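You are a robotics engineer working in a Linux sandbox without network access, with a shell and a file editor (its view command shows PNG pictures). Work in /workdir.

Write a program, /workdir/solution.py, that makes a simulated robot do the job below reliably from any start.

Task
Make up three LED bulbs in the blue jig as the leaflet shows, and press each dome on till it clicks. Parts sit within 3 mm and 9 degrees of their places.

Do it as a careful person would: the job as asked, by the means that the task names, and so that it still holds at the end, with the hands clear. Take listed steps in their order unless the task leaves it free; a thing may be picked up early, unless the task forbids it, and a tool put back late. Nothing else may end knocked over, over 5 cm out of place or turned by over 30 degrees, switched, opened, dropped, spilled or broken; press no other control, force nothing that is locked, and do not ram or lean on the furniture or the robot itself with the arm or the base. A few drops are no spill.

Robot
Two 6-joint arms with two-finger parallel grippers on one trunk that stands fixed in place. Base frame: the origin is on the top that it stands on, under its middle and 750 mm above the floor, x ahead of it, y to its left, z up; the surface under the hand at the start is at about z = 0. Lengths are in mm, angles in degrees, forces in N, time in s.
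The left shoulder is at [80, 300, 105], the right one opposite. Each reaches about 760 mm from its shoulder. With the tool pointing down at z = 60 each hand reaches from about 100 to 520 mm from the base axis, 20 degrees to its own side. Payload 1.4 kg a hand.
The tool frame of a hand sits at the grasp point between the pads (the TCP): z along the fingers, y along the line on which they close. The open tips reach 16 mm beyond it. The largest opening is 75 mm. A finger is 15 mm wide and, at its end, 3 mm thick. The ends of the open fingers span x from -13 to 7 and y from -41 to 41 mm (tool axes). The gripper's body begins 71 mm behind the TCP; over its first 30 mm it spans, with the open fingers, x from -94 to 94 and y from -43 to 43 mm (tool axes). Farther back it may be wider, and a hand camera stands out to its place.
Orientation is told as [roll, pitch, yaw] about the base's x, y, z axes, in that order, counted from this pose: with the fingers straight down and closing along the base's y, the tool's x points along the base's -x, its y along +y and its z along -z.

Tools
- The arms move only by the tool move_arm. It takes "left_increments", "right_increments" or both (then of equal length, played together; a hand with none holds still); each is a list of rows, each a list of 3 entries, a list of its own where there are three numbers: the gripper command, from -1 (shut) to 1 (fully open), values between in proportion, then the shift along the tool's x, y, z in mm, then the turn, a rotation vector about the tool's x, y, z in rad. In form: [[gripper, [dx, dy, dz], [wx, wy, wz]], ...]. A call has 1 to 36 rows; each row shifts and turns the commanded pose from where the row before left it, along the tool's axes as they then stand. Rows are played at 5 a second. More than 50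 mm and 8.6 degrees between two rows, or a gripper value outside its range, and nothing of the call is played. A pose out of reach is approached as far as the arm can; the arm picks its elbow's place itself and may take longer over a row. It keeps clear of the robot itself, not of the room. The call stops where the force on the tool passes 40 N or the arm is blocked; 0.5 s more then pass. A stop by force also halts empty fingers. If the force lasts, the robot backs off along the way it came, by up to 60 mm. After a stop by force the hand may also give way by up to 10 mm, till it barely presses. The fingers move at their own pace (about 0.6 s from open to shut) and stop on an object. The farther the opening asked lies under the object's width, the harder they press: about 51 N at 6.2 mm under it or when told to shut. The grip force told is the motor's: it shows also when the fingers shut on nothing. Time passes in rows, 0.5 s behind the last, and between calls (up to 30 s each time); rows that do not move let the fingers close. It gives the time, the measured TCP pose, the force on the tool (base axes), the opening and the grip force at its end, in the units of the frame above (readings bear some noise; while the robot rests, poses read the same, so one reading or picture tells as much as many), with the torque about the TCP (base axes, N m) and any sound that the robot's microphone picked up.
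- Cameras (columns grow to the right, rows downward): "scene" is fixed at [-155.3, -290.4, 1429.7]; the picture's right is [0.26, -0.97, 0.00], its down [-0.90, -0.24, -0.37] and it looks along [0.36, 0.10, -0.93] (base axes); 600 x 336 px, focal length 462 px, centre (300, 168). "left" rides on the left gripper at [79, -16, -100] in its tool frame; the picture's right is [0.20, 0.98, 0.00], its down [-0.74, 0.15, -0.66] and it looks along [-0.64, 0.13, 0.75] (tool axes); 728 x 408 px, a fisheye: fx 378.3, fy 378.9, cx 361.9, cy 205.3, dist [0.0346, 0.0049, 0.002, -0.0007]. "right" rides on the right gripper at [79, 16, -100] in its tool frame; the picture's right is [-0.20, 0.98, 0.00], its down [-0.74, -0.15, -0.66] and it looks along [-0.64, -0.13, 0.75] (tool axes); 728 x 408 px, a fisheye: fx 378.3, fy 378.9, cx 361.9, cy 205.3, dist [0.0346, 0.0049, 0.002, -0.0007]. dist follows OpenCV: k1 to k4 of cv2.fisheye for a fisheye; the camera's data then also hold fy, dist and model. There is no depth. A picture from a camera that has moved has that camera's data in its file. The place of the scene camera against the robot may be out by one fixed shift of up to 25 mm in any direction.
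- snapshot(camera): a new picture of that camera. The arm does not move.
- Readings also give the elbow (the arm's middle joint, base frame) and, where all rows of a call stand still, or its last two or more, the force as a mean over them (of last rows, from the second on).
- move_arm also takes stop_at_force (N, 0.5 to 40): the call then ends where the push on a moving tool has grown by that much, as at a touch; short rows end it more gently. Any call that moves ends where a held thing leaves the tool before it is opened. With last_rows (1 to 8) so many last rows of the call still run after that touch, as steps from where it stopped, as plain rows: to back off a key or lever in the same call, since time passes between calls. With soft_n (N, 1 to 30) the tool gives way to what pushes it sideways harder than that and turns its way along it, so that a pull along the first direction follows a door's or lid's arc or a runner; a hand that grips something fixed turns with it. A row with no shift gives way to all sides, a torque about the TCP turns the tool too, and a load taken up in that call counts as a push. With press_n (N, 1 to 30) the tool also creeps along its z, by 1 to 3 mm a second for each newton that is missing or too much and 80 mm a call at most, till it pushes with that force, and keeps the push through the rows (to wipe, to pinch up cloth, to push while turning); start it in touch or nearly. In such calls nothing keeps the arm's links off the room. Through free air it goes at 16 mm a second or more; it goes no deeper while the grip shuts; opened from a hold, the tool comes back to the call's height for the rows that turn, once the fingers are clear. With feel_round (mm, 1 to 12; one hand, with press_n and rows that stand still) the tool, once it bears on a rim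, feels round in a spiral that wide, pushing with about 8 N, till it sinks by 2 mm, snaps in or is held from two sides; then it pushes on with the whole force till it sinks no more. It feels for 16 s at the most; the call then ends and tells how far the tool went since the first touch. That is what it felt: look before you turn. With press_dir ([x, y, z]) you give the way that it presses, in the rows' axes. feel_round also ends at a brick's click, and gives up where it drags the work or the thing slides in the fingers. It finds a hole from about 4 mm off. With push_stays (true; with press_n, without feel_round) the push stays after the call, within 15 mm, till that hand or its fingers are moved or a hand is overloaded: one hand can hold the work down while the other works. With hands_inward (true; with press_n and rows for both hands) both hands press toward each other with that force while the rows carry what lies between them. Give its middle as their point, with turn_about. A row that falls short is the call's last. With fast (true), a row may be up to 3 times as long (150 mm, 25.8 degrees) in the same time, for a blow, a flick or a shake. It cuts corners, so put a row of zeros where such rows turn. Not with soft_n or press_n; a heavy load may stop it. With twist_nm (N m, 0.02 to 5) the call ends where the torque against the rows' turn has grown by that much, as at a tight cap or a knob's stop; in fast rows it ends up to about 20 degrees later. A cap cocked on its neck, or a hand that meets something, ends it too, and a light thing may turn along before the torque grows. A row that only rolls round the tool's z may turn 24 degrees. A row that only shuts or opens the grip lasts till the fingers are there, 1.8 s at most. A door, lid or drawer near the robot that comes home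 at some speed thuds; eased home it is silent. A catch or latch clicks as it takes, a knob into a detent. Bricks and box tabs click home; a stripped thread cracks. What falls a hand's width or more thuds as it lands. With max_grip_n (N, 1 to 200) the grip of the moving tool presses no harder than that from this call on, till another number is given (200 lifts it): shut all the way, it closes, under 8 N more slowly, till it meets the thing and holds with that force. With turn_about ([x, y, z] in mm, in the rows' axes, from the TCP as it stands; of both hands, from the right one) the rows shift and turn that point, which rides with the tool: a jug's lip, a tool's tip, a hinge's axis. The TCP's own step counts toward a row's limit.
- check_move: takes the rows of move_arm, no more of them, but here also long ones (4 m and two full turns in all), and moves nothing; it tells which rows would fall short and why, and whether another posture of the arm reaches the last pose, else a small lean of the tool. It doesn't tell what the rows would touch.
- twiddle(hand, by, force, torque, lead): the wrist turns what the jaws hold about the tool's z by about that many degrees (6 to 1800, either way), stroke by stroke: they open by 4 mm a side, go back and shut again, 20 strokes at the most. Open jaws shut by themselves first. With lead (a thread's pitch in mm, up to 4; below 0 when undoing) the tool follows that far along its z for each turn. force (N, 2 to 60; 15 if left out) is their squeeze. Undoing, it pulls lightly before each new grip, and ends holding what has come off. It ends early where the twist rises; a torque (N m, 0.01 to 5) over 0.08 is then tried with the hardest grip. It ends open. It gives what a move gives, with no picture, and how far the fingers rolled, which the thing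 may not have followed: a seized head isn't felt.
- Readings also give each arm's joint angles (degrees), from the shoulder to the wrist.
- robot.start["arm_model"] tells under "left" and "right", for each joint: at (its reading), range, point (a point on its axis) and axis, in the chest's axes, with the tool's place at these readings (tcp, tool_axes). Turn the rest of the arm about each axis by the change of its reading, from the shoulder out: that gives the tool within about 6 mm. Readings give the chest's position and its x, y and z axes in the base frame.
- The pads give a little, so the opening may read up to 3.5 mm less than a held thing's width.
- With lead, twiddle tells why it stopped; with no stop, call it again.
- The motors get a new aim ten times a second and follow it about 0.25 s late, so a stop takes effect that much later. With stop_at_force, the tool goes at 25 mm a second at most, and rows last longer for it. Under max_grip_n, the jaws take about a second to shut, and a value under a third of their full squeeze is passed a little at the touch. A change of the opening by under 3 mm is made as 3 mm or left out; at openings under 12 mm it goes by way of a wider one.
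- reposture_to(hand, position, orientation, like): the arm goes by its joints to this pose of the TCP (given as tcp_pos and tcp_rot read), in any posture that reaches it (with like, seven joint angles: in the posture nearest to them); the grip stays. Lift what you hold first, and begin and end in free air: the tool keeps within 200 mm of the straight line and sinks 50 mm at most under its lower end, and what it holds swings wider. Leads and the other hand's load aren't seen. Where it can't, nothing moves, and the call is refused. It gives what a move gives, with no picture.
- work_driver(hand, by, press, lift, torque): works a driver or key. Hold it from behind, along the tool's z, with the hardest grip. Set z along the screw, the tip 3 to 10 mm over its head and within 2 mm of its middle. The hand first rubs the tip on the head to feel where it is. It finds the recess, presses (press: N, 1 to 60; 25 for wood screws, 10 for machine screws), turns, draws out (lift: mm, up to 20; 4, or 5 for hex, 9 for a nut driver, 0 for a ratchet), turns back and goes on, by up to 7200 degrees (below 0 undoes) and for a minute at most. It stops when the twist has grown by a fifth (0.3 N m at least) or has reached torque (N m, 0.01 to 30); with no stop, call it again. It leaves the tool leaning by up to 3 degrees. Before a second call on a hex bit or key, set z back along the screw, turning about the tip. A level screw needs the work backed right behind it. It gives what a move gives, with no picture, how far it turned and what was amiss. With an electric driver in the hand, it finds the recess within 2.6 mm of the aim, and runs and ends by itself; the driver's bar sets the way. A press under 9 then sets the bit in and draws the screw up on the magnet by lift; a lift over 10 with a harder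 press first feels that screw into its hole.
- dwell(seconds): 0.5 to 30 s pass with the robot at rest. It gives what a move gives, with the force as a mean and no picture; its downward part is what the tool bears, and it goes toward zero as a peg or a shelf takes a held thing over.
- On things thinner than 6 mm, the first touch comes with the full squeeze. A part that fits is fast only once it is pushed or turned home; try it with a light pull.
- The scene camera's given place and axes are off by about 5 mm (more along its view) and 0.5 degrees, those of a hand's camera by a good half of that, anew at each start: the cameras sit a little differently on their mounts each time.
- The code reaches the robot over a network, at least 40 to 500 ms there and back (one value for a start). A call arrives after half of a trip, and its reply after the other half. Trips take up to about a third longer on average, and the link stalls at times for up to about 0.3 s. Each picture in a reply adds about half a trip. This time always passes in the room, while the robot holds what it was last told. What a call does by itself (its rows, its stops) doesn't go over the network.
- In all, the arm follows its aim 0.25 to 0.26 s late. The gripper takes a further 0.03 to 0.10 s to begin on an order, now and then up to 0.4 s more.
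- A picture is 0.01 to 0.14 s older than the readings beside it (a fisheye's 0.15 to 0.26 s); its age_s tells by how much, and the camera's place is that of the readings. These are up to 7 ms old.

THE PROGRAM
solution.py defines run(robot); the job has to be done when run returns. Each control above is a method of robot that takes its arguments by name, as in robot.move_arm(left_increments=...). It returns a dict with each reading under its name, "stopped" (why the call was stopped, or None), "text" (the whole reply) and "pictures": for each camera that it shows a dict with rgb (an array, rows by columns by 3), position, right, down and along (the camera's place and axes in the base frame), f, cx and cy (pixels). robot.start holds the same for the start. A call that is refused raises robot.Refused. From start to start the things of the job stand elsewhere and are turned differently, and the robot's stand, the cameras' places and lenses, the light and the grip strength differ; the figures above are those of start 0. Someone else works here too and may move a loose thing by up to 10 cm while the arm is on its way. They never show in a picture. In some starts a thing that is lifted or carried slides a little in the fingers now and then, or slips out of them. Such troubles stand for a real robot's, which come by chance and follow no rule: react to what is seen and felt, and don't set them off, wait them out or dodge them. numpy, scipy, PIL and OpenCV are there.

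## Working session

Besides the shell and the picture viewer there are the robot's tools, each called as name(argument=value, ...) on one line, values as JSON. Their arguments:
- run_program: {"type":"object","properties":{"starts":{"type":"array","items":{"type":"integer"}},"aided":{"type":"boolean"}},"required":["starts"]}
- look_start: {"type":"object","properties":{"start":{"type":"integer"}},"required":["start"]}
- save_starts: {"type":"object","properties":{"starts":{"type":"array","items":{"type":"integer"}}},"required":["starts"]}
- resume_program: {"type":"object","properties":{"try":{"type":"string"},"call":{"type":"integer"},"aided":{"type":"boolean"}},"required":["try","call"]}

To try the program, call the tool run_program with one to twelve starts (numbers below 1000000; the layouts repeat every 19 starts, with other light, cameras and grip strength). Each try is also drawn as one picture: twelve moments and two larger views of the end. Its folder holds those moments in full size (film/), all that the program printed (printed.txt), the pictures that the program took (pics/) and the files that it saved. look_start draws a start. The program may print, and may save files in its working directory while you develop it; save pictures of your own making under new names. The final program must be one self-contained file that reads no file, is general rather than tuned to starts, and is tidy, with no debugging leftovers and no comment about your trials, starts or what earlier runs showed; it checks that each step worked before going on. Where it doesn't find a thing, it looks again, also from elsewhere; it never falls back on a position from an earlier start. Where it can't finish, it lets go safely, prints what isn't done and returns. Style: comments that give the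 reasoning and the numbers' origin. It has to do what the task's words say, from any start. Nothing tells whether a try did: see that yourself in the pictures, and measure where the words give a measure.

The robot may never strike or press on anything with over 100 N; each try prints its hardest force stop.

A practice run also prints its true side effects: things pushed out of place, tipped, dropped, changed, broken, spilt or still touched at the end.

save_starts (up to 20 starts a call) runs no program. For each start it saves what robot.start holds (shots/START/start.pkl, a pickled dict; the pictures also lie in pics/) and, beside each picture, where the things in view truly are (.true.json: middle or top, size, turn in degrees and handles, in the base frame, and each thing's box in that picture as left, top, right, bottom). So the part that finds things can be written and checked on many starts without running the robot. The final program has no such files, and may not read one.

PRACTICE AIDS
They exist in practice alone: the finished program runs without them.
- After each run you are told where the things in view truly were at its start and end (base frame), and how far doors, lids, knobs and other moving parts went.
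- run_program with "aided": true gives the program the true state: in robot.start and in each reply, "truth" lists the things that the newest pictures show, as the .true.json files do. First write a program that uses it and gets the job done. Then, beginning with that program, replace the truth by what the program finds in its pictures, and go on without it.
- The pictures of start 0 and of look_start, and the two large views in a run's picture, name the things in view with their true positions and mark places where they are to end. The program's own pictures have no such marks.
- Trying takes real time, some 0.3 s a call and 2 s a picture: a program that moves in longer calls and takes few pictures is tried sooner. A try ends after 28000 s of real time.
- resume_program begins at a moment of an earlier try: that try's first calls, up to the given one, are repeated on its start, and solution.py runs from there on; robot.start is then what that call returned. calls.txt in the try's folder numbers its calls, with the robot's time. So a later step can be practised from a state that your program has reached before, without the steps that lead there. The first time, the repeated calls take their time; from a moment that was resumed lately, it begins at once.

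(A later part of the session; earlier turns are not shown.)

```bash
cd /workdir; ls -la; ls src dev runs
```

```text
total 48
drwxr-xr-x  9 agent agent 4096 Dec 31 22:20 .
drwxr-xr-x 22 root  root  4096 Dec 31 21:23 ..
drwxr-xr-x  2 agent agent 4096 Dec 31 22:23 dev
drwxr-xr-x  2 agent agent 4096 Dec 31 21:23 pics
drwxr-xr-x 14 agent agent 4096 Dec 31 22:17 runs
drwxr-xr-x 21 agent agent 4096 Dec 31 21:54 shots
-rw-r--r--  1 agent agent 4199 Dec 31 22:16 solution.py
drwxr-xr-x  2 agent agent 4096 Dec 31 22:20 src
drwxr-xr-x  3 agent agent 4096 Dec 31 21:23 start0
drwxr-xr-x  3 agent agent 4096 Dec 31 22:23 v
dev:
ba.py
ba2.py
base0.py
base1.py
cam.py
cover.py
crop.py
errfit.py
kin.py
kin0.py
lib.py
mont.py
t1.py
t2.py
t3.py

runs:
002_start1
003_start0
004_start0
005_start0
006_start1
006_start13
006_start16
006_start17
006_start2
006_start5
006_start6
006_start8

src:
a_geometry.py
b_camera.py
c_calibrate.py
```

```bash
cd /workdir; cat src/a_geometry.py src/b_camera.py src/c_calibrate.py
```

```text
import cv2
import numpy as np
from scipy import ndimage

HANDS = ("left", "right")
EX, EY, EZ = np.eye(3)


# ---------------------------------------------------------------- geometry

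def unit(v):
    v = np.asarray(v, float)
    return v / (np.linalg.norm(v, axis=-1, keepdims=True) + 1e-12)


def rotation(rotvec):
    return cv2.Rodrigues(np.asarray(rotvec, float))[0]


def rotvec(R):
    w = np.array([R[2, 1] - R[1, 2], R[0, 2] - R[2, 0], R[1, 0] - R[0, 1]]) / 2
    s, c = np.linalg.norm(w), (np.trace(R) - 1) / 2
    return cv2.Rodrigues(R)[0].ravel() if s < 1e-6 and c < 0 else w * np.arctan2(s, c) / (s + 1e-15)


def turn(axis, degrees):
    return rotation(unit(axis) * np.radians(degrees))


def between(a, b):
    """The smallest rotation that takes direction a to direction b."""
    n = np.cross(a, b)
    if np.linalg.norm(n) < 1e-9:
        return np.eye(3) if np.dot(a, b) > 0 else turn(np.cross(a, [0.6, 0.8, 0.1]), 180)
    return rotation(unit(n) * np.arctan2(np.linalg.norm(n), np.dot(a, b)))


def angle(a, b):
    return float(np.degrees(np.arctan2(np.linalg.norm(np.cross(a, b)), np.dot(a, b))))


def bearing(v):
    return float(np.degrees(np.arctan2(v[1], v[0])))


def level(degrees):
    return np.array([np.cos(np.radians(degrees)), np.sin(np.radians(degrees)), 0.0])


def wrap(degrees, period=360.0):
    return (degrees + period / 2) % period - period / 2


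def pose(R=None, p=(0, 0, 0)):
    T = np.eye(4)
    T[:3, :3] = np.eye(3) if R is None else R
    T[:3, 3] = p
    return T


def inverse(T):
    return pose(T[:3, :3].T, -T[:3, :3].T @ T[:3, 3])


def apply(T, points):
    return np.asarray(points, float) @ T[:3, :3].T + T[:3, 3]


def shifted(T, by):
    return pose(T[:3, :3], T[:3, 3] + by)


def turned(T, R, about):
    return pose(R @ T[:3, :3], R @ (T[:3, 3] - about) + about)


def blend(A, B, t):
    return pose(A[:3, :3] @ rotation(t * rotvec(A[:3, :3].T @ B[:3, :3])), A[:3, 3] + t * (B[:3, 3] - A[:3, 3]))


def apart(A, B):
    """Distance (mm) and angle (degrees) between two poses."""
    return np.linalg.norm(A[:3, 3] - B[:3, 3]), np.degrees(np.linalg.norm(rotvec(A[:3, :3].T @ B[:3, :3])))


FINGERS_DOWN = np.diag([-1.0, 1.0, -1.0])


def tool_pose(p, heading, lean):
    """The tool at p, its camera looking toward `heading`, the fingers swung that way by `lean`."""
    return pose(turn(EZ, heading) @ turn(EY, -lean) @ FINGERS_DOWN, p)


# -------------------------------------------------------------- kinematics
# Lengths and ranges are those of robot.start["arm_model"], turned back to zero readings.

JOINT_RANGE = np.array([[-148, 173], [-88, 118], [2, 175], [-88, 88], [2, 178], [-118, 118]], float)
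INWARD = {"left": -1, "right": 1}
UPPER_ARM, FOREARM, ELBOW_KINK = 264.0, np.hypot(60, 245), np.arctan2(60, 245)
WRIST_LINK = 74.0
TCP_FROM_WRIST = np.array([44.0, 0.0, 166.3])


def arm_base(hand):
    return np.array([60.0, -300.0 * INWARD[hand], 105.0])


def links(hand, q):
    """Tool pose at the joint angles q, and the places of shoulder, elbow, forearm's end and wrist."""
    s = INWARD[hand]
    a, b, c, d, e, f = np.radians(q)
    out = np.array([np.cos(a), s * np.sin(a), 0.0])
    side = np.array([-out[1], out[0], 0.0])

    def along(t):
        return np.sin(t) * out + np.cos(t) * EZ

    shoulder = arm_base(hand) + 20 * out
    elbow = shoulder + UPPER_ARM * along(b)
    fore = elbow + FOREARM * along(b + c - ELBOW_KINK)
    wrist = fore + WRIST_LINK * along(b + c + d)
    z = np.sin(e) * along(b + c + d) + s * np.cos(e) * side
    x0 = along(b + c + d + np.pi / 2)
    x = np.cos(f) * x0 + s * np.sin(f) * np.cross(z, x0)
    R = np.array([x, np.cross(z, x), z]).T
    return pose(R, wrist + R @ TCP_FROM_WRIST), np.array([shoulder, elbow, fore, wrist])


def forward(hand, q):
    return links(hand, q)[0]


def joints_for(hand, T):
    """Joint angles (elbow up) for a tool pose, whatever their ranges; None beyond the arm's length."""
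    s = INWARD[hand]
    x, z = T[:3, 0], T[:3, 2]
    w = T[:3, 3] - T[:3, :3] @ TCP_FROM_WRIST - arm_base(hand)
    a = np.arctan2(w[1], w[0])
    out = np.array([np.cos(a), np.sin(a), 0.0])
    pitch = np.arctan2(z @ out, z[2]) % (2 * np.pi)
    e = np.arccos(np.clip(s * (z[1] * out[0] - z[0] * out[1]), -1, 1))
    r, h = w @ out - 20 - WRIST_LINK * np.sin(pitch), w[2] - WRIST_LINK * np.cos(pitch)
    cos = (r * r + h * h - UPPER_ARM ** 2 - FOREARM ** 2) / (2 * UPPER_ARM * FOREARM)
    if abs(cos) > 1:
        return None
    bend = np.arccos(cos)
    b = np.arctan2(r, h) - np.arctan2(FOREARM * np.sin(bend), UPPER_ARM + FOREARM * cos)
    c = bend + ELBOW_KINK
    x0 = np.cos(pitch) * out - np.sin(pitch) * EZ
    f = s * np.arctan2(-x0 @ T[:3, 1], x0 @ x)
    return np.degrees([s * a, b, c, pitch - b - c, e, f])


def joint_room(q):
    """Degrees left to the nearest joint stop."""
    return -99.0 if q is None else float(np.min(np.minimum(q - JOINT_RANGE[:, 0], JOINT_RANGE[:, 1] - q)))


def read_pose(reply, hand):
    roll, pitch, yaw = reply[hand + "_tcp_rot"]
    return pose(turn(EZ, yaw) @ turn(EY, pitch) @ turn(EX, roll) @ FINGERS_DOWN, reply[hand + "_tcp_pos"])


# ----------------------------------------------------------------- cameras

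BOARD_TOP = 12.0


class Calibration:
    """How one arm truly stands against its readings: six joint offsets and the camera's seat."""

    def __init__(self, hand):
        self.hand = hand
        self.values = np.zeros(12)

    @property
    def offsets(self):
        return self.values[:6]

    def tool(self, q):
        return forward(self.hand, q + self.offsets)

    def seat(self):
        return pose(rotation(np.radians(self.values[9:])), self.values[6:9])

    def joints(self, T):
        q = joints_for(self.hand, T)
        return None if q is None else q - self.offsets


class View:
    """A hand camera's picture with its fisheye model, placed by the arm's calibration."""

    def __init__(self, picture, calibration, q, gap):
        self.rgb = np.asarray(picture["rgb"], np.uint8)
        self.hand, self.calibration, self.q, self.gap = calibration.hand, calibration, q, gap
        self.focal = np.array([picture["f"], picture["fy"]], float)
        self.centre = np.array([picture["cx"], picture["cy"]], float)
        self.dist = np.asarray(picture["dist"], float)
        u, _, vt = np.linalg.svd(np.array([picture["right"], picture["down"], picture["along"]], float).T)
        self.given_mount = inverse(forward(self.hand, q)) @ pose(u @ vt, picture["position"])
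        self.place()

    def place(self):
        self.tool = self.calibration.tool(self.q)
        self.mount = self.given_mount @ self.calibration.seat()
        self.T = self.tool @ self.mount
        self.eye = self.T[:3, 3]

    def _stretch(self, t):
        k, t2 = self.dist, t * t
        return 1 + t2 * (k[0] + t2 * (k[1] + t2 * (k[2] + t2 * k[3])))

    def pixels(self, local):
        r = np.hypot(local[..., 0], local[..., 1]) + 1e-9
        t = np.minimum(np.arctan2(r, local[..., 2]), 1.5)
        return local[..., :2] * (t * self._stretch(t) / r)[..., None] * self.focal + self.centre

    def project(self, points):
        return self.pixels((points - self.eye) @ self.T[:3, :3])

    def local_rays(self, uv):
        m = (np.asarray(uv, float) - self.centre) / self.focal
        t = d = np.hypot(m[..., 0], m[..., 1]) + 1e-12
        for _ in range(6):
            t = d / self._stretch(t)
        return np.concatenate([m * (np.sin(t) / d)[..., None], np.cos(t)[..., None]], -1)

    def rays(self, uv):
        return self.local_rays(uv) @ self.T[:3, :3].T

    def on_plane(self, uv, z):
        d = self.rays(uv)
        return self.eye + d * ((z - self.eye[2]) / np.minimum(d[..., 2], -1e-3))[..., None]

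    def hand_mask(self):
        return self.rgb.max(-1) < 60

    def inside(self, uv, border=4):
        h, w = self.rgb.shape[:2]
        return (uv[..., 0] > border) & (uv[..., 0] < w - 1 - border) & (uv[..., 1] > border) & (uv[..., 1] < h - 1 - border)


def sample(image, uv):
    """Bilinear values of an image at pixel places of any shape; zero outside."""
    flat = np.asarray(uv, np.float32).reshape(-1, 2)
    count = len(flat)
    flat = np.vstack([flat, np.zeros((-count % 512 + 512, 2), np.float32)]).reshape(-1, 512, 2)
    values = cv2.remap(image, flat, None, cv2.INTER_LINEAR)
    return values.reshape((-1,) + image.shape[2:])[:count].reshape(uv.shape[:-1] + image.shape[2:])


def hsv(rgb):
    """Hue (degrees), saturation and value (0 to 1) of a lightly smoothed picture."""
    h, s, v = cv2.split(cv2.cvtColor(cv2.GaussianBlur(rgb.astype(np.float32) / 255, (0, 0), 1.0), cv2.COLOR_RGB2HSV))
    return h, s, v


def wood_mask(rgb):
    h, s, v = hsv(rgb)
    return (h > 15) & (h < 58) & (s > 0.24) & (v > 0.15)


# -------------------------------------------------------- self-calibration
# The readings are off by some degrees at each joint. The board's grain is a plane of known
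# height, so the offsets are those that make all pictures of it agree.

GRAIN_STEP = 0.8  # mm per pixel of the top views, about what the cameras resolve from 250 mm


def grain(view):
    """The board's grain as seen from straight above: contrast picture, its mask, and its corner in mm."""
    corner = np.round((view.on_plane(view.centre * [1, 0.5], BOARD_TOP)[:2] - 280) / GRAIN_STEP) * GRAIN_STEP
    span = np.arange(0, 560, GRAIN_STEP, dtype=np.float32)
    grid = np.stack(np.broadcast_arrays(corner[0] + span[None], corner[1] + span[:, None], BOARD_TOP), -1)
    uv = view.project(grid)
    wood = cv2.erode((wood_mask(view.rgb) & ~view.hand_mask()).astype(np.uint8), np.ones((7, 7), np.uint8))
    near = np.linalg.norm(grid - view.eye, axis=-1) < 1.9 * (view.eye[2] - BOARD_TOP)
    mask = ((sample(wood, uv) > 0) & near & view.inside(uv)).astype(np.float32)
    light = np.log(sample(view.rgb.astype(np.float32).mean(-1), uv) + 5)
    # Shadows move with the arms; only the fine detail belongs to the wood.
    detail = (light - cv2.GaussianBlur(light * mask, (0, 0), 6) / (cv2.GaussianBlur(mask, (0, 0), 6) + 1e-3)) * mask
    return cv2.GaussianBlur(np.clip(detail, -0.14, 0.14), (0, 0), 0.8), mask, corner


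def lift(xy):
    return np.concatenate([xy, np.full(np.shape(xy)[:-1] + (1,), BOARD_TOP)], -1)


def rough_matches(views):
    """Like-looking spots in pairs of top views that may be tens of millimetres out."""
    sift, found = cv2.SIFT_create(nfeatures=900, contrastThreshold=0.01, edgeThreshold=14), []
    for view in views:
        detail, mask, corner = grain(view)
        picture = np.clip(128 + 900 * detail, 0, 255).astype(np.uint8)
        spots = {k.pt: k.size for k in sift.detect(picture, cv2.erode(mask.astype(np.uint8), np.ones((9, 9), np.uint8)))}
        spots, words = sift.compute(picture, [cv2.KeyPoint(x, y, max(size, 4.0), 0) for (x, y), size in spots.items()])
        found.append((corner + GRAIN_STEP * np.array([k.pt for k in spots]), unit(np.sqrt(words))) if len(spots) > 9 else None)
    matches = []
    for i, j in zip(*np.triu_indices(len(views), 1)):
        if found[i] is None or found[j] is None:
            continue
        (a, words_a), (b, words_b) = found[i], found[j]
        unlike = 2 - 2 * words_a @ words_b.T + 9 * (np.linalg.norm(a[:, None] - b, axis=-1) > 100)
        order = np.argsort(unlike, 1)[:, :2]
        best, second = np.take_along_axis(unlike, order, 1).T
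        keep = (best < 0.65 * second) & (best < 1)
        a, b = a[keep], b[order[keep, 0]]
        if len(a) >= 8:
            _, agree = cv2.estimateAffine2D(a, b, ransacReprojThreshold=3.0)
            if agree is not None and agree.sum() >= 8:
                agree = agree.ravel() > 0
                matches.append((i, j, views[i].project(lift(a[agree])), views[j].project(lift(b[agree]))))
    return matches


def fine_matches(views, reach):
    """Patches of grain found again within `reach` pixels, to a fraction of a pixel."""
    half, tops, matches = 16, [grain(view) for view in views], []
    whole = [cv2.blur(mask, (2 * half + 1,) * 2) > 0.9 for _, mask, _ in tops]
    for i, (detail, _, corner) in enumerate(tops):
        spots = cv2.goodFeaturesToTrack(detail, 70, 0.02, 22, mask=whole[i].astype(np.uint8), blockSize=15)
        for j in range(i + 1, len(views) if spots is not None else 0):
            other, _, other_corner = tops[j]
            shift, pairs, edge = np.round((corner - other_corner) / GRAIN_STEP).astype(int), [], half + reach
            for x, y in spots[:, 0].astype(int):
                u, v = x + shift[0], y + shift[1]
                if min(x, y, u, v) < edge or max(x, y, u, v) >= len(other) - edge or not whole[j][v, u]:
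                    continue
                score = cv2.matchTemplate(other[v - edge:v + edge + 1, u - edge:u + edge + 1],
                                          detail[y - half:y + half + 1, x - half:x + half + 1], cv2.TM_CCOEFF_NORMED)
                _, best, _, (m, n) = cv2.minMaxLoc(score)
                if best > 0.6 and 0 < m < 2 * reach and 0 < n < 2 * reach:
                    pairs.append([x, y, x + m - reach + summit(score[n, m - 1:m + 2]), y + n - reach + summit(score[n - 1:n + 2, m])])
            if len(pairs) >= 3:
                xy = corner + GRAIN_STEP * np.reshape(pairs, (-1, 2, 2))
                matches.append((i, j, views[i].project(lift(xy[:, 0])), views[j].project(lift(xy[:, 1]))))
    return matches


def summit(three):
    """Where a parabola through three samples peaks, counted from the middle one."""
    a, b, c = three
    return (a - c) / (2 * np.minimum(a - 2 * b + c, -1e-9))


def robust_fit(residuals, x, loosely, scales, step=1e-3):
    """Gauss-Newton with Cauchy weights, one round for each scale; `loosely` holds x near zero."""
    for scale in scales:
        r = residuals(x)
        J = np.array([(residuals(x + step * e) - r) / step for e in np.eye(len(x))]).T
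        dx = np.zeros(len(x))
        for _ in range(5):
            weighted = J.T / (scale ** 2 + (r + J @ dx) ** 2)
            dx = -np.linalg.solve(weighted @ J + np.diag(loosely ** -2.0), weighted @ r + x / loosely ** 2)
        x = x + dx
    return x, residuals(x)


def calibrate(views, calibrations):
    """Fits both arms' calibrations to the pictures; returns the median misfit (mm) and the matches per hand."""
    # Spread of the joint offsets (degrees) and of the camera's seat (mm, degrees), as the robot's data give them.
    loosely = np.tile([1.5, 1, 1, 4, 4, 4, 2.5, 2.5, 2.5, 0.3, 0.3, 0.3], 2)

    def fit(matches, scales):
        first, second = (np.concatenate([np.full(len(m[2]), m[k]) for m in matches]) for k in (0, 1))
        rays = [np.concatenate([views[m[k]].local_rays(m[2 + k]) for m in matches]) for k in (0, 1)]

        def residuals(x):
            for hand, values in zip(HANDS, x.reshape(2, 12)):
                calibrations[hand].values = values.copy()
            for view in views:
                view.place()
            T, spots = np.array([view.T for view in views]), []
            for index, local in zip((first, second), rays):
                d = np.einsum("nij,nj->ni", T[index, :3, :3], local)
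                spots.append(T[index, :2, 3] + d[:, :2] * ((BOARD_TOP - T[index, 2, 3]) / d[:, 2])[:, None])
            return (spots[0] - spots[1]).ravel()

        # The matches of one pair of pictures share that pair's play in the gears, so they count for less than their number.
        share = np.sqrt(len(first) / len(matches))
        _, r = robust_fit(residuals, np.concatenate([calibrations[hand].values for hand in HANDS]), loosely / share, scales)
        misfit = np.linalg.norm(r.reshape(-1, 2), axis=1)
        hands = np.array([view.hand for view in views])
        return np.median(misfit), {hand: int(np.sum((hands[first] == hand) & (hands[second] == hand) & (misfit < 2))) for hand in HANDS}

    matches = rough_matches(views)
    if not matches:
        return np.inf, dict.fromkeys(HANDS, 0)
    result = fit(matches, (20, 8, 3, 1.5))
    for reach in (8, 4):
        matches = fine_matches(views, reach)
        if matches:
            result = fit(matches, (1.5, 0.7))
    return result
```

```bash
cd /workdir; cat dev/lib.py dev/t2.py dev/base1.py; cat solution.py | tail -80
```

```text
import glob,pickle,sys,time
for _f in sorted(glob.glob('/workdir/src/*.py')): exec(compile(open(_f).read(),_f,'exec'))
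np.set_printoptions(precision=2,suppress=True,linewidth=200)
def load(path,names=None):
    L=pickle.load(open(path,'rb'));cal={h:Calibration(h) for h in HANDS};V=[]
    for e in L:
        if names and e['name'] not in names: continue
        h=e['cam'];v=View(e['pic'],cal[h],joints_for(h,read_pose(e['read'],h)),e['read'][h+'_finger_gap']);v.name=e['name'];v.truth=e['truth'];V.append(v)
    return V,cal
def alltruth(V):
    out={}
    for v in V:
        for t in v.truth or []: out[(t['name'],tuple(t['centre']))]=t
    return list(out.values())
def mosaic(V,z=12,f=lambda v:v.rgb,res=1.):
    xs,ys=np.meshgrid(np.arange(600,100,-res),np.arange(560,-720,-res),indexing='ij');G=np.stack([xs,ys,0*xs+z],-1);S=[]
    for v in V:
        uv=v.project(G);im=sample(f(v).astype(np.float32),uv);ok=v.inside(uv)&(np.linalg.norm(G-v.eye,axis=-1)<400)&(sample(v.rgb,uv).max(-1)>70);im[~ok]=np.nan;S.append(im)
    import warnings;warnings.simplefilter('ignore')
    return np.nan_to_num(np.nanmedian(S,0)).astype(np.uint8)
exec(open('/workdir/dev/lib.py').read())
for s in map(int,sys.argv[1:]):
    V,cal=load(f'runs/006_start{s}/log.pkl',['survey']);t=time.time()
    m=rough_matches(V);print(s,'rough',len(m),sum(len(a[2]) for a in m),time.time()-t);t=time.time()
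    print(calibrate(V,cal),time.time()-t)
    for h in HANDS: print(cal[h].values)
    pickle.dump({h:cal[h].values for h in HANDS},open(f'runs/006_start{s}/cal.pkl','wb'))
    im=mosaic(V)[:,:,::-1].copy()
    for t in alltruth(V):
        x,y,z=t['centre']
        if 'job board' in t['name'] and z>0: cv2.rectangle(im,(int(560-y-440),int(600-x-155)),(int(560-y+440),int(600-x+155)),(0,0,255),1)
        elif z>0: cv2.circle(im,(int(560-y),int(600-x)),2,(0,0,255),-1)
    cv2.imwrite(f'v/m{s}.png',im)
import numpy as np
from scipy.spatial.transform import Rotation as Rot
DOWN=np.diag([-1.,1.,-1.])
def rpy2R(r): return Rot.from_euler('xyz',r,degrees=True).as_matrix()@DOWN
def R2rpy(R): return Rot.from_matrix(R@DOWN.T).as_euler('xyz',degrees=True)
def rv(v): return Rot.from_rotvec(v).as_matrix()
LIM=np.array([[-148,173],[-88,118],[2,175],[-88,88],[2,178],[-118,118]],float)
def chain(h):
    s=1 if h=='right' else -1
    y=-300*s
    P=np.array([[60,y,105],[80,y,105],[80,y,369],[20,y,614],[20,y,688],[20,y,688]],float)
    A=np.array([[0,0,s],[0,1,0],[0,1,0],[0,1,0],[s,0,0],[0,1,0]],float)
    T=np.array([64,y+166.3*s,688.]);R=np.array([[1,0,0],[0,0,s],[0,-s,0.]])
    return P,A,T,R
def fk(h,q,full=False):
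    P,A,T,R=chain(h);q=np.radians(q)
    for i in range(6):
        r=rv(q[i]*A[i]);P[i+1:]=(P[i+1:]-P[i])@r.T+P[i];A[i+1:]=A[i+1:]@r.T;T=r@(T-P[i])+P[i];R=r@R
    return (T,R,P,A) if full else (T,R)
def ik(h,p,R):
    s=1 if h=='right' else -1
    W=p-166.3*R[:,2]-44*R[:,0]-np.array([60,-300*s,105])
    az=np.arctan2(W[1],W[0]);e=np.array([np.cos(az),np.sin(az),0]);n=np.array([-e[1],e[0],0]);z=R[:,2]
    ph=np.arctan2(z@e,z[2])%(2*np.pi)      # pitch of the wrist link from straight up
    q5=np.arccos(np.clip(s*(z@n),-1,1))
    r=W@e-20-74*np.sin(ph);hh=W[2]-74*np.cos(ph)
    L1,L2=264,np.hypot(60,245);d2=r*r+hh*hh
    c=(d2-L1*L1-L2*L2)/(2*L1*L2)
    if abs(c)>1: return None
    b=np.arccos(c);q2=np.arctan2(r,hh)-np.arctan2(L2*np.sin(b),L1+L2*c);q3=b+np.arctan2(60,245)
    q4=ph-q2-q3
    a5=np.cos(ph)*e-np.sin(ph)*np.array([0,0,1.])
    q6=s*np.arctan2(np.cross(a5,R[:,0])@z,a5@R[:,0])
    return np.degrees([s*az,q2,q3,q4,q5,q6])
def margin(q): return -99 if q is None else np.min(np.minimum(q-LIM[:,0],LIM[:,1]-q))
import pickle,cv2
def lean(psi,th): return rv([0,0,np.radians(psi)])@rv([0,-np.radians(th),0])@DOWN
class Bot:
    def __init__(s,robot):
        s.r=robot; s.last=robot.start; s.log=[]
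        s.cmd={h:s.pose(h) for h in('left','right')}
        s.g={'left':1.,'right':1.}
    def pose(s,h): return np.array(s.last[h+'_tcp_pos']),rpy2R(s.last[h+'_tcp_rot'])
    def play(s,h,poses,**k):
        rows=[];p0,R0=s.cmd[h]
        for p,R in poses:
            rows.append([s.g[h],list(map(float,R0.T@(p-p0))),list(map(float,Rot.from_matrix(R0.T@R).as_rotvec()))]);p0,R0=p,R
        for i in range(0,len(rows),36):
            s.last=s.r.move_arm(**{h+'_increments':rows[i:i+36]},**k)
        s.cmd[h]=(p0,R0)
        if s.last['stopped'] or 'out of reach' in s.last['text']: print('!!',s.last['stopped'],[k for k in s.last if 'reach' in k])
    def go(s,h,p,psi,th,hold=2,cart=False,**k):
        p=np.array(p,float);R=lean(psi,th);q1=ik(h,p,R)
        if margin(q1)<2: print('skip',h,p,psi,th);return False
        p0,R0=s.cmd[h];q0=ik(h,p0,R0);w=Rot.from_matrix(R0.T@R).as_rotvec()
        n=1
        while True:
            if cart: ps=[(p0+(p-p0)*i/n,R0@rv(w*i/n)) for i in range(n+1)]
            else: ps=[fk(h,q0+(q1-q0)*i/n) for i in range(n+1)]
            if all(np.linalg.norm(a[0]-b[0])<35 and Rot.from_matrix(a[1].T@b[1]).magnitude()<.13 for a,b in zip(ps,ps[1:])): break
            n+=1
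        s.play(h,ps[1:]+[ps[-1]]*hold,**k);return True
    def snap(s,c,name=None):
        r=s.r.snapshot(camera=c)
        s.log.append(dict(name=name,cam=c,pic=r['pictures'][c],truth=r.get('truth'),read={k:v for k,v in s.last.items() if k not in('pictures','truth')},cmd=dict(s.cmd)))
        return r
    def save(s): pickle.dump(s.log,open('log.pkl','wb'))
import numpy as np
from scipy.spatial.transform import Rotation as Rot
DOWN=np.diag([-1.,1.,-1.])
def rpy2R(r): return Rot.from_euler('xyz',r,degrees=True).as_matrix()@DOWN
def R2rpy(R): return Rot.from_matrix(R@DOWN.T).as_euler('xyz',degrees=True)
def rv(v): return Rot.from_rotvec(v).as_matrix()
LIM=np.array([[-148,173],[-88,118],[2,175],[-88,88],[2,178],[-118,118]],float)
def chain(h):
    s=1 if h=='right' else -1
    y=-300*s
    P=np.array([[60,y,105],[80,y,105],[80,y,369],[20,y,614],[20,y,688],[20,y,688]],float)
    A=np.array([[0,0,s],[0,1,0],[0,1,0],[0,1,0],[s,0,0],[0,1,0]],float)
    T=np.array([64,y+166.3*s,688.]);R=np.array([[1,0,0],[0,0,s],[0,-s,0.]])
    return P,A,T,R
def fk(h,q,full=False):
    P,A,T,R=chain(h);q=np.radians(q)
    for i in range(6):
        r=rv(q[i]*A[i]);P[i+1:]=(P[i+1:]-P[i])@r.T+P[i];A[i+1:]=A[i+1:]@r.T;T=r@(T-P[i])+P[i];R=r@R
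    return (T,R,P,A) if full else (T,R)
def ik(h,p,R):
    s=1 if h=='right' else -1
    W=p-166.3*R[:,2]-44*R[:,0]-np.array([60,-300*s,105])
    az=np.arctan2(W[1],W[0]);e=np.array([np.cos(az),np.sin(az),0]);n=np.array([-e[1],e[0],0]);z=R[:,2]
    ph=np.arctan2(z@e,z[2])%(2*np.pi)      # pitch of the wrist link from straight up
    q5=np.arccos(np.clip(s*(z@n),-1,1))
    r=W@e-20-74*np.sin(ph);hh=W[2]-74*np.cos(ph)
    L1,L2=264,np.hypot(60,245);d2=r*r+hh*hh
    c=(d2-L1*L1-L2*L2)/(2*L1*L2)
    if abs(c)>1: return None
    b=np.arccos(c);q2=np.arctan2(r,hh)-np.arctan2(L2*np.sin(b),L1+L2*c);q3=b+np.arctan2(60,245)
    q4=ph-q2-q3
    a5=np.cos(ph)*e-np.sin(ph)*np.array([0,0,1.])
    q6=s*np.arctan2(np.cross(a5,R[:,0])@z,a5@R[:,0])
    return np.degrees([s*az,q2,q3,q4,q5,q6])
def margin(q): return -99 if q is None else np.min(np.minimum(q-LIM[:,0],LIM[:,1]-q))
import pickle,cv2
def lean(psi,th): return rv([0,0,np.radians(psi)])@rv([0,-np.radians(th),0])@DOWN
class Bot:
    def __init__(s,robot):
        s.r=robot; s.last=robot.start; s.log=[]
        s.cmd={h:s.pose(h) for h in('left','right')}
        s.g={'left':1.,'right':1.}
    def pose(s,h): return np.array(s.last[h+'_tcp_pos']),rpy2R(s.last[h+'_tcp_rot'])
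    def play(s,h,poses,**k):
        rows=[];p0,R0=s.cmd[h]
        for p,R in poses:
            rows.append([s.g[h],list(map(float,R0.T@(p-p0))),list(map(float,Rot.from_matrix(R0.T@R).as_rotvec()))]);p0,R0=p,R
        for i in range(0,len(rows),36):
            s.last=s.r.move_arm(**{h+'_increments':rows[i:i+36]},**k)
        s.cmd[h]=(p0,R0)
        if s.last['stopped'] or 'out of reach' in s.last['text']: print('!!',s.last['stopped'],[k for k in s.last if 'reach' in k])
    def go(s,h,p,psi,th,hold=2,cart=False,**k):
        p=np.array(p,float);R=lean(psi,th);q1=ik(h,p,R)
        if margin(q1)<2: print('skip',h,p,psi,th);return False
        p0,R0=s.cmd[h];q0=ik(h,p0,R0);w=Rot.from_matrix(R0.T@R).as_rotvec()
        n=1
        while True:
            if cart: ps=[(p0+(p-p0)*i/n,R0@rv(w*i/n)) for i in range(n+1)]
            else: ps=[fk(h,q0+(q1-q0)*i/n) for i in range(n+1)]
            if all(np.linalg.norm(a[0]-b[0])<35 and Rot.from_matrix(a[1].T@b[1]).magnitude()<.13 for a,b in zip(ps,ps[1:])): break
            n+=1
        s.play(h,ps[1:]+[ps[-1]]*hold,**k);return True
    def snap(s,c,name=None):
        r=s.r.snapshot(camera=c)
        s.log.append(dict(name=name,cam=c,pic=r['pictures'][c],truth=r.get('truth'),read={k:v for k,v in s.last.items() if k not in('pictures','truth')},cmd=dict(s.cmd)))
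        return r
    def save(s): pickle.dump(s.log,open('log.pkl','wb'))
S=[(300,-15,150,0,6),(420,-36,150,0,18),(330,-45,150,0,10),(230,-62,140,0,3),(190,-28,140,10,3),(215,-32,140,105,0),(320,0,130,55,10),(190,15,140,-10,3),(215,32,140,-105,0),
   (200,55,140,0,3),(300,62,150,0,7),(370,40,160,0,15),(340,35,135,-60,12),(300,22,150,0,6),(330,8,200,0,20)]
def run(robot):
    b=Bot(robot)
    for h in('right','left'):
        s=1 if h=='right' else -1
        for r,a,z,hd,th in S:
            p=[60+r*np.cos(np.radians(a)),-300*s+s*r*np.sin(np.radians(a)),z]
            if b.go(h,p,s*(a+hd),th): b.snap(h,'survey')
        b.go(h,[330,-300*s,170],0,15)
        for g in (0,-0.6,-1,1):
            b.g[h]=g;b.play(h,[b.cmd[h]]*4);b.snap(h,'grip')
    b.save()
```

View /workdir/start0/pics/000_scene.png

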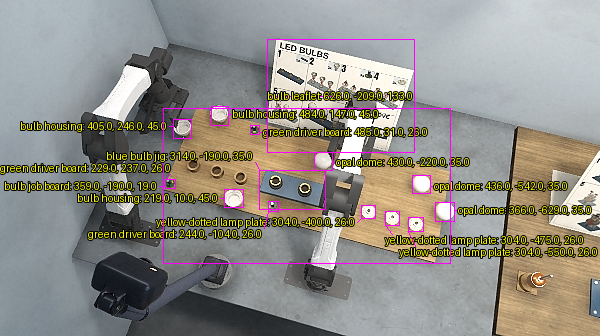

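```bash
cd /workdir; ls v v/d | head -120; cat dev/mont.py dev/crop.py; cat shots/0/pics/000_scene.true.json | head -c 3000; ls runs/005_start0 runs/005_start0/film; head -30 runs/005_start0/printed.txt
```

```text
v:
a.png
b.png
d
m1.png
m17.png
m2.png
m6.png

v/d:
00.png
01.png
02.png
03.png
04.png
05.png
06.png
07.png
08.png
09.png
10.png
11.png
12.png
13.png
14.png
15.png
16.png
17.png
18.png
19.png
20.png
21.png
22.png
23.png
24.png
25.png
26.png
27.png
28.png
29.png
30.png
31.png
32.png
33.png
34.png
35.png
36.png
37.png
38.png
39.png
40.png
41.png
42.png
43.png
44.png
45.png
46.png
47.png
48.png
49.png
50.png
51.png
52.png
53.png
54.png
55.png
56.png
57.png
s13_00.png
s13_01.png
s13_02.png
s13_03.png
s13_04.png
s13_05.png
s13_06.png
s13_07.png
s13_08.png
s13_09.png
s13_10.png
s13_11.png
s13_12.png
s13_13.png
s13_14.png
s13_15.png
s13_16.png
s13_17.png
s13_18.png
s13_19.png
s13_20.png
s13_21.png
s13_22.png
s13_23.png
s13_24.png
s13_25.png
s13_26.png
s13_27.png
s13_28.png
s13_29.png
s13_30.png
s13_31.png
s13_32.png
s13_33.png
s13_34.png
s13_35.png
s13_36.png
s13_37.png
s16_00.png
s16_01.png
s16_02.png
s16_03.png
s16_04.png
s16_05.png
s16_06.png
s16_07.png
s16_08.png
s16_09.png
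s16_10.png
s16_11.png
s16_12.png
s16_13.png
import sys,cv2,numpy as np,os
# mont.py out cols scale rot files...
out,cols,scale,rot=sys.argv[1],int(sys.argv[2]),float(sys.argv[3]),int(sys.argv[4])
ims=[]
for f in sys.argv[5:]:
    im=cv2.imread(f)
    if rot: im=cv2.rotate(im,cv2.ROTATE_180)
    im=cv2.resize(im,None,fx=scale,fy=scale,interpolation=cv2.INTER_CUBIC if scale>1 else cv2.INTER_AREA)
    cv2.putText(im,os.path.basename(f)[:-4],(5,18),0,0.55,(0,0,255),2); ims.append(im)
H=max(i.shape[0] for i in ims);W=max(i.shape[1] for i in ims)
ims=[cv2.copyMakeBorder(i,0,H-i.shape[0],0,W-i.shape[1],0) for i in ims]
while len(ims)%cols: ims.append(ims[0]*0)
cv2.imwrite(out,np.vstack([np.hstack(ims[i:i+cols]) for i in range(0,len(ims),cols)]))
import sys,cv2,numpy as np
# crop.py out cols size  file:cx:cy:half ...  (coordinates in the 180-degree turned picture)
out,cols,size=sys.argv[1],int(sys.argv[2]),int(sys.argv[3]);ims=[]
for a in sys.argv[4:]:
    f,x,y,r=a.split(':');x,y,r=int(x),int(y),int(r)
    im=cv2.rotate(cv2.imread(f),cv2.ROTATE_180);im=cv2.copyMakeBorder(im,r,r,r,r,0)[y:y+2*r,x:x+2*r]
    im=cv2.resize(im,(size,size),interpolation=cv2.INTER_CUBIC)
    g=np.log(0.45)/np.log(max(np.mean(im),5)/255);im=(255*(im/255.)**min(g,1)).astype(np.uint8)
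    cv2.putText(im,f.split('/')[-1][:-4],(5,18),0,0.55,(0,0,255),2);ims.append(im)
while len(ims)%cols: ims.append(ims[0]*0)
cv2.imwrite(out,np.vstack([np.hstack(ims[i:i+cols]) for i in range(0,len(ims),cols)]))
{"time_s": 0.0, "things": [{"name": "bulb housing", "centre": [219.0, 10.0, 45.0], "size": [56.0, 56.0, 66.0], "yaw": -36.0, "tilt": 0, "foot_top_z": [12.0, 78.0], "box": [224, 189, 243, 207]}, {"name": "green driver board", "centre": [485.0, 31.0, 26.0], "size": [31.0, 31.0, 27.0], "yaw": -47.0, "tilt": 0, "foot_top_z": [12.0, 39.0], "box": [250, 125, 259, 134]}, {"name": "yellow-dotted lamp plate", "centre": [304.0, -400.0, 26.0], "size": [44.0, 42.0, 12.0], "yaw": -90.0, "tilt": 0, "foot_top_z": [20.0, 32.0], "box": [361, 205, 375, 218]}, {"name": "bulb housing", "centre": [484.0, 147.0, 45.0], "size": [56.0, 56.0, 66.0], "yaw": 123.0, "tilt": 0, "foot_top_z": [12.0, 78.0], "box": [211, 106, 228, 125]}, {"name": "green driver board", "centre": [244.0, -104.0, 26.0], "size": [31.0, 31.0, 27.0], "yaw": -107.0, "tilt": 0, "foot_top_z": [12.0, 39.0], "box": [268, 201, 278, 211]}, {"name": "yellow-dotted lamp plate", "centre": [304.0, -475.0, 26.0], "size": [44.0, 42.0, 12.0], "yaw": -90.0, "tilt": 0, "foot_top_z": [20.0, 32.0], "box": [385, 211, 399, 225]}, {"name": "bulb housing", "centre": [405.0, 246.0, 45.0], "size": [56.0, 56.0, 66.0], "yaw": 159.0, "tilt": 0, "foot_top_z": [12.0, 78.0], "box": [173, 119, 191, 138]}, {"name": "green driver board", "centre": [229.0, 237.0, 26.0], "size": [31.0, 31.0, 27.0], "yaw": 66.0, "tilt": 0, "foot_top_z": [12.0, 39.0], "box": [165, 179, 175, 188]}, {"name": "yellow-dotted lamp plate", "centre": [304.0, -550.0, 26.0], "size": [44.0, 42.0, 12.0], "yaw": -90.0, "tilt": 0, "foot_top_z": [20.0, 32.0], "box": [408, 217, 423, 231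]}, {"name": "opal dome", "centre": [430.0, -220.0, 35.0], "size": [57.0, 57.0, 45.0], "yaw": -148.0, "tilt": 0, "foot_top_z": [12.0, 57.0], "box": [314, 152, 332, 170]}, {"name": "opal dome", "centre": [436.0, -542.0, 35.0], "size": [57.0, 57.0, 45.0], "yaw": 166.0, "tilt": 0, "foot_top_z": [12.0, 57.0], "box": [412, 175, 430, 193]}, {"name": "opal dome", "centre": [366.0, -629.0, 35.0], "size": [57.0, 57.0, 45.0], "yaw": 64.0, "tilt": 0, "foot_top_z": [12.0, 57.0], "box": [435, 202, 454, 221]}, {"name": "bulb job board", "centre": [359.0, -190.0, 19.0], "size": [880.0, 310.0, 37.0], "yaw": -90.0, "tilt": 0, "foot_top_z": [0.0, 37.0], "box": [163, 108, 450, 263]}, {"name": "blue bulb jig", "centre": [314.0, -190.0, 35.0], "size": [280.0, 75.0, 46.0], "yaw": -90.0, "tilt": 0, "foot_top_z": [12.0, 58.0], "box": [259, 170, 325, 209]}, {"name": "bulb leaflet", "centre": [626.0, -209.0, 133.0], "size": [420.0, 193.0, 265.0], "yaw": -90.0, "tilt": 0, "foot_top_z": [0.0, 265.0], "box": [267, 39, 414, 152]}]}runs/005_start0:
calls.txt
film
film.png
log.pkl
log.pkl.ba
log.pkl.tracks
pics
printed.txt
solution.py

runs/005_start0/film:
00_0s.png
01_14s.png
02_26s.png
03_38s.png
04_48s.png
05_63s.png
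06_80s.png
07_92s.png
08_102s.png
09_116s.png
10_130s.png
11_140s.png
!! None ['left hand out of reach, approached as far as the arm can']
!! None ['left hand out of reach, approached as far as the arm can']
!! None ['left hand out of reach, approached as far as the arm can']
```

```bash
cd /workdir; python3 dev/mont.py v/a.png 6 0.36 1 $(for i in $(seq -w 0 57); do echo v/d/$i.png; done); python3 dev/mont.py v/b.png 5 0.42 1 v/d/s16_*.png
```

```text
(no output)
```

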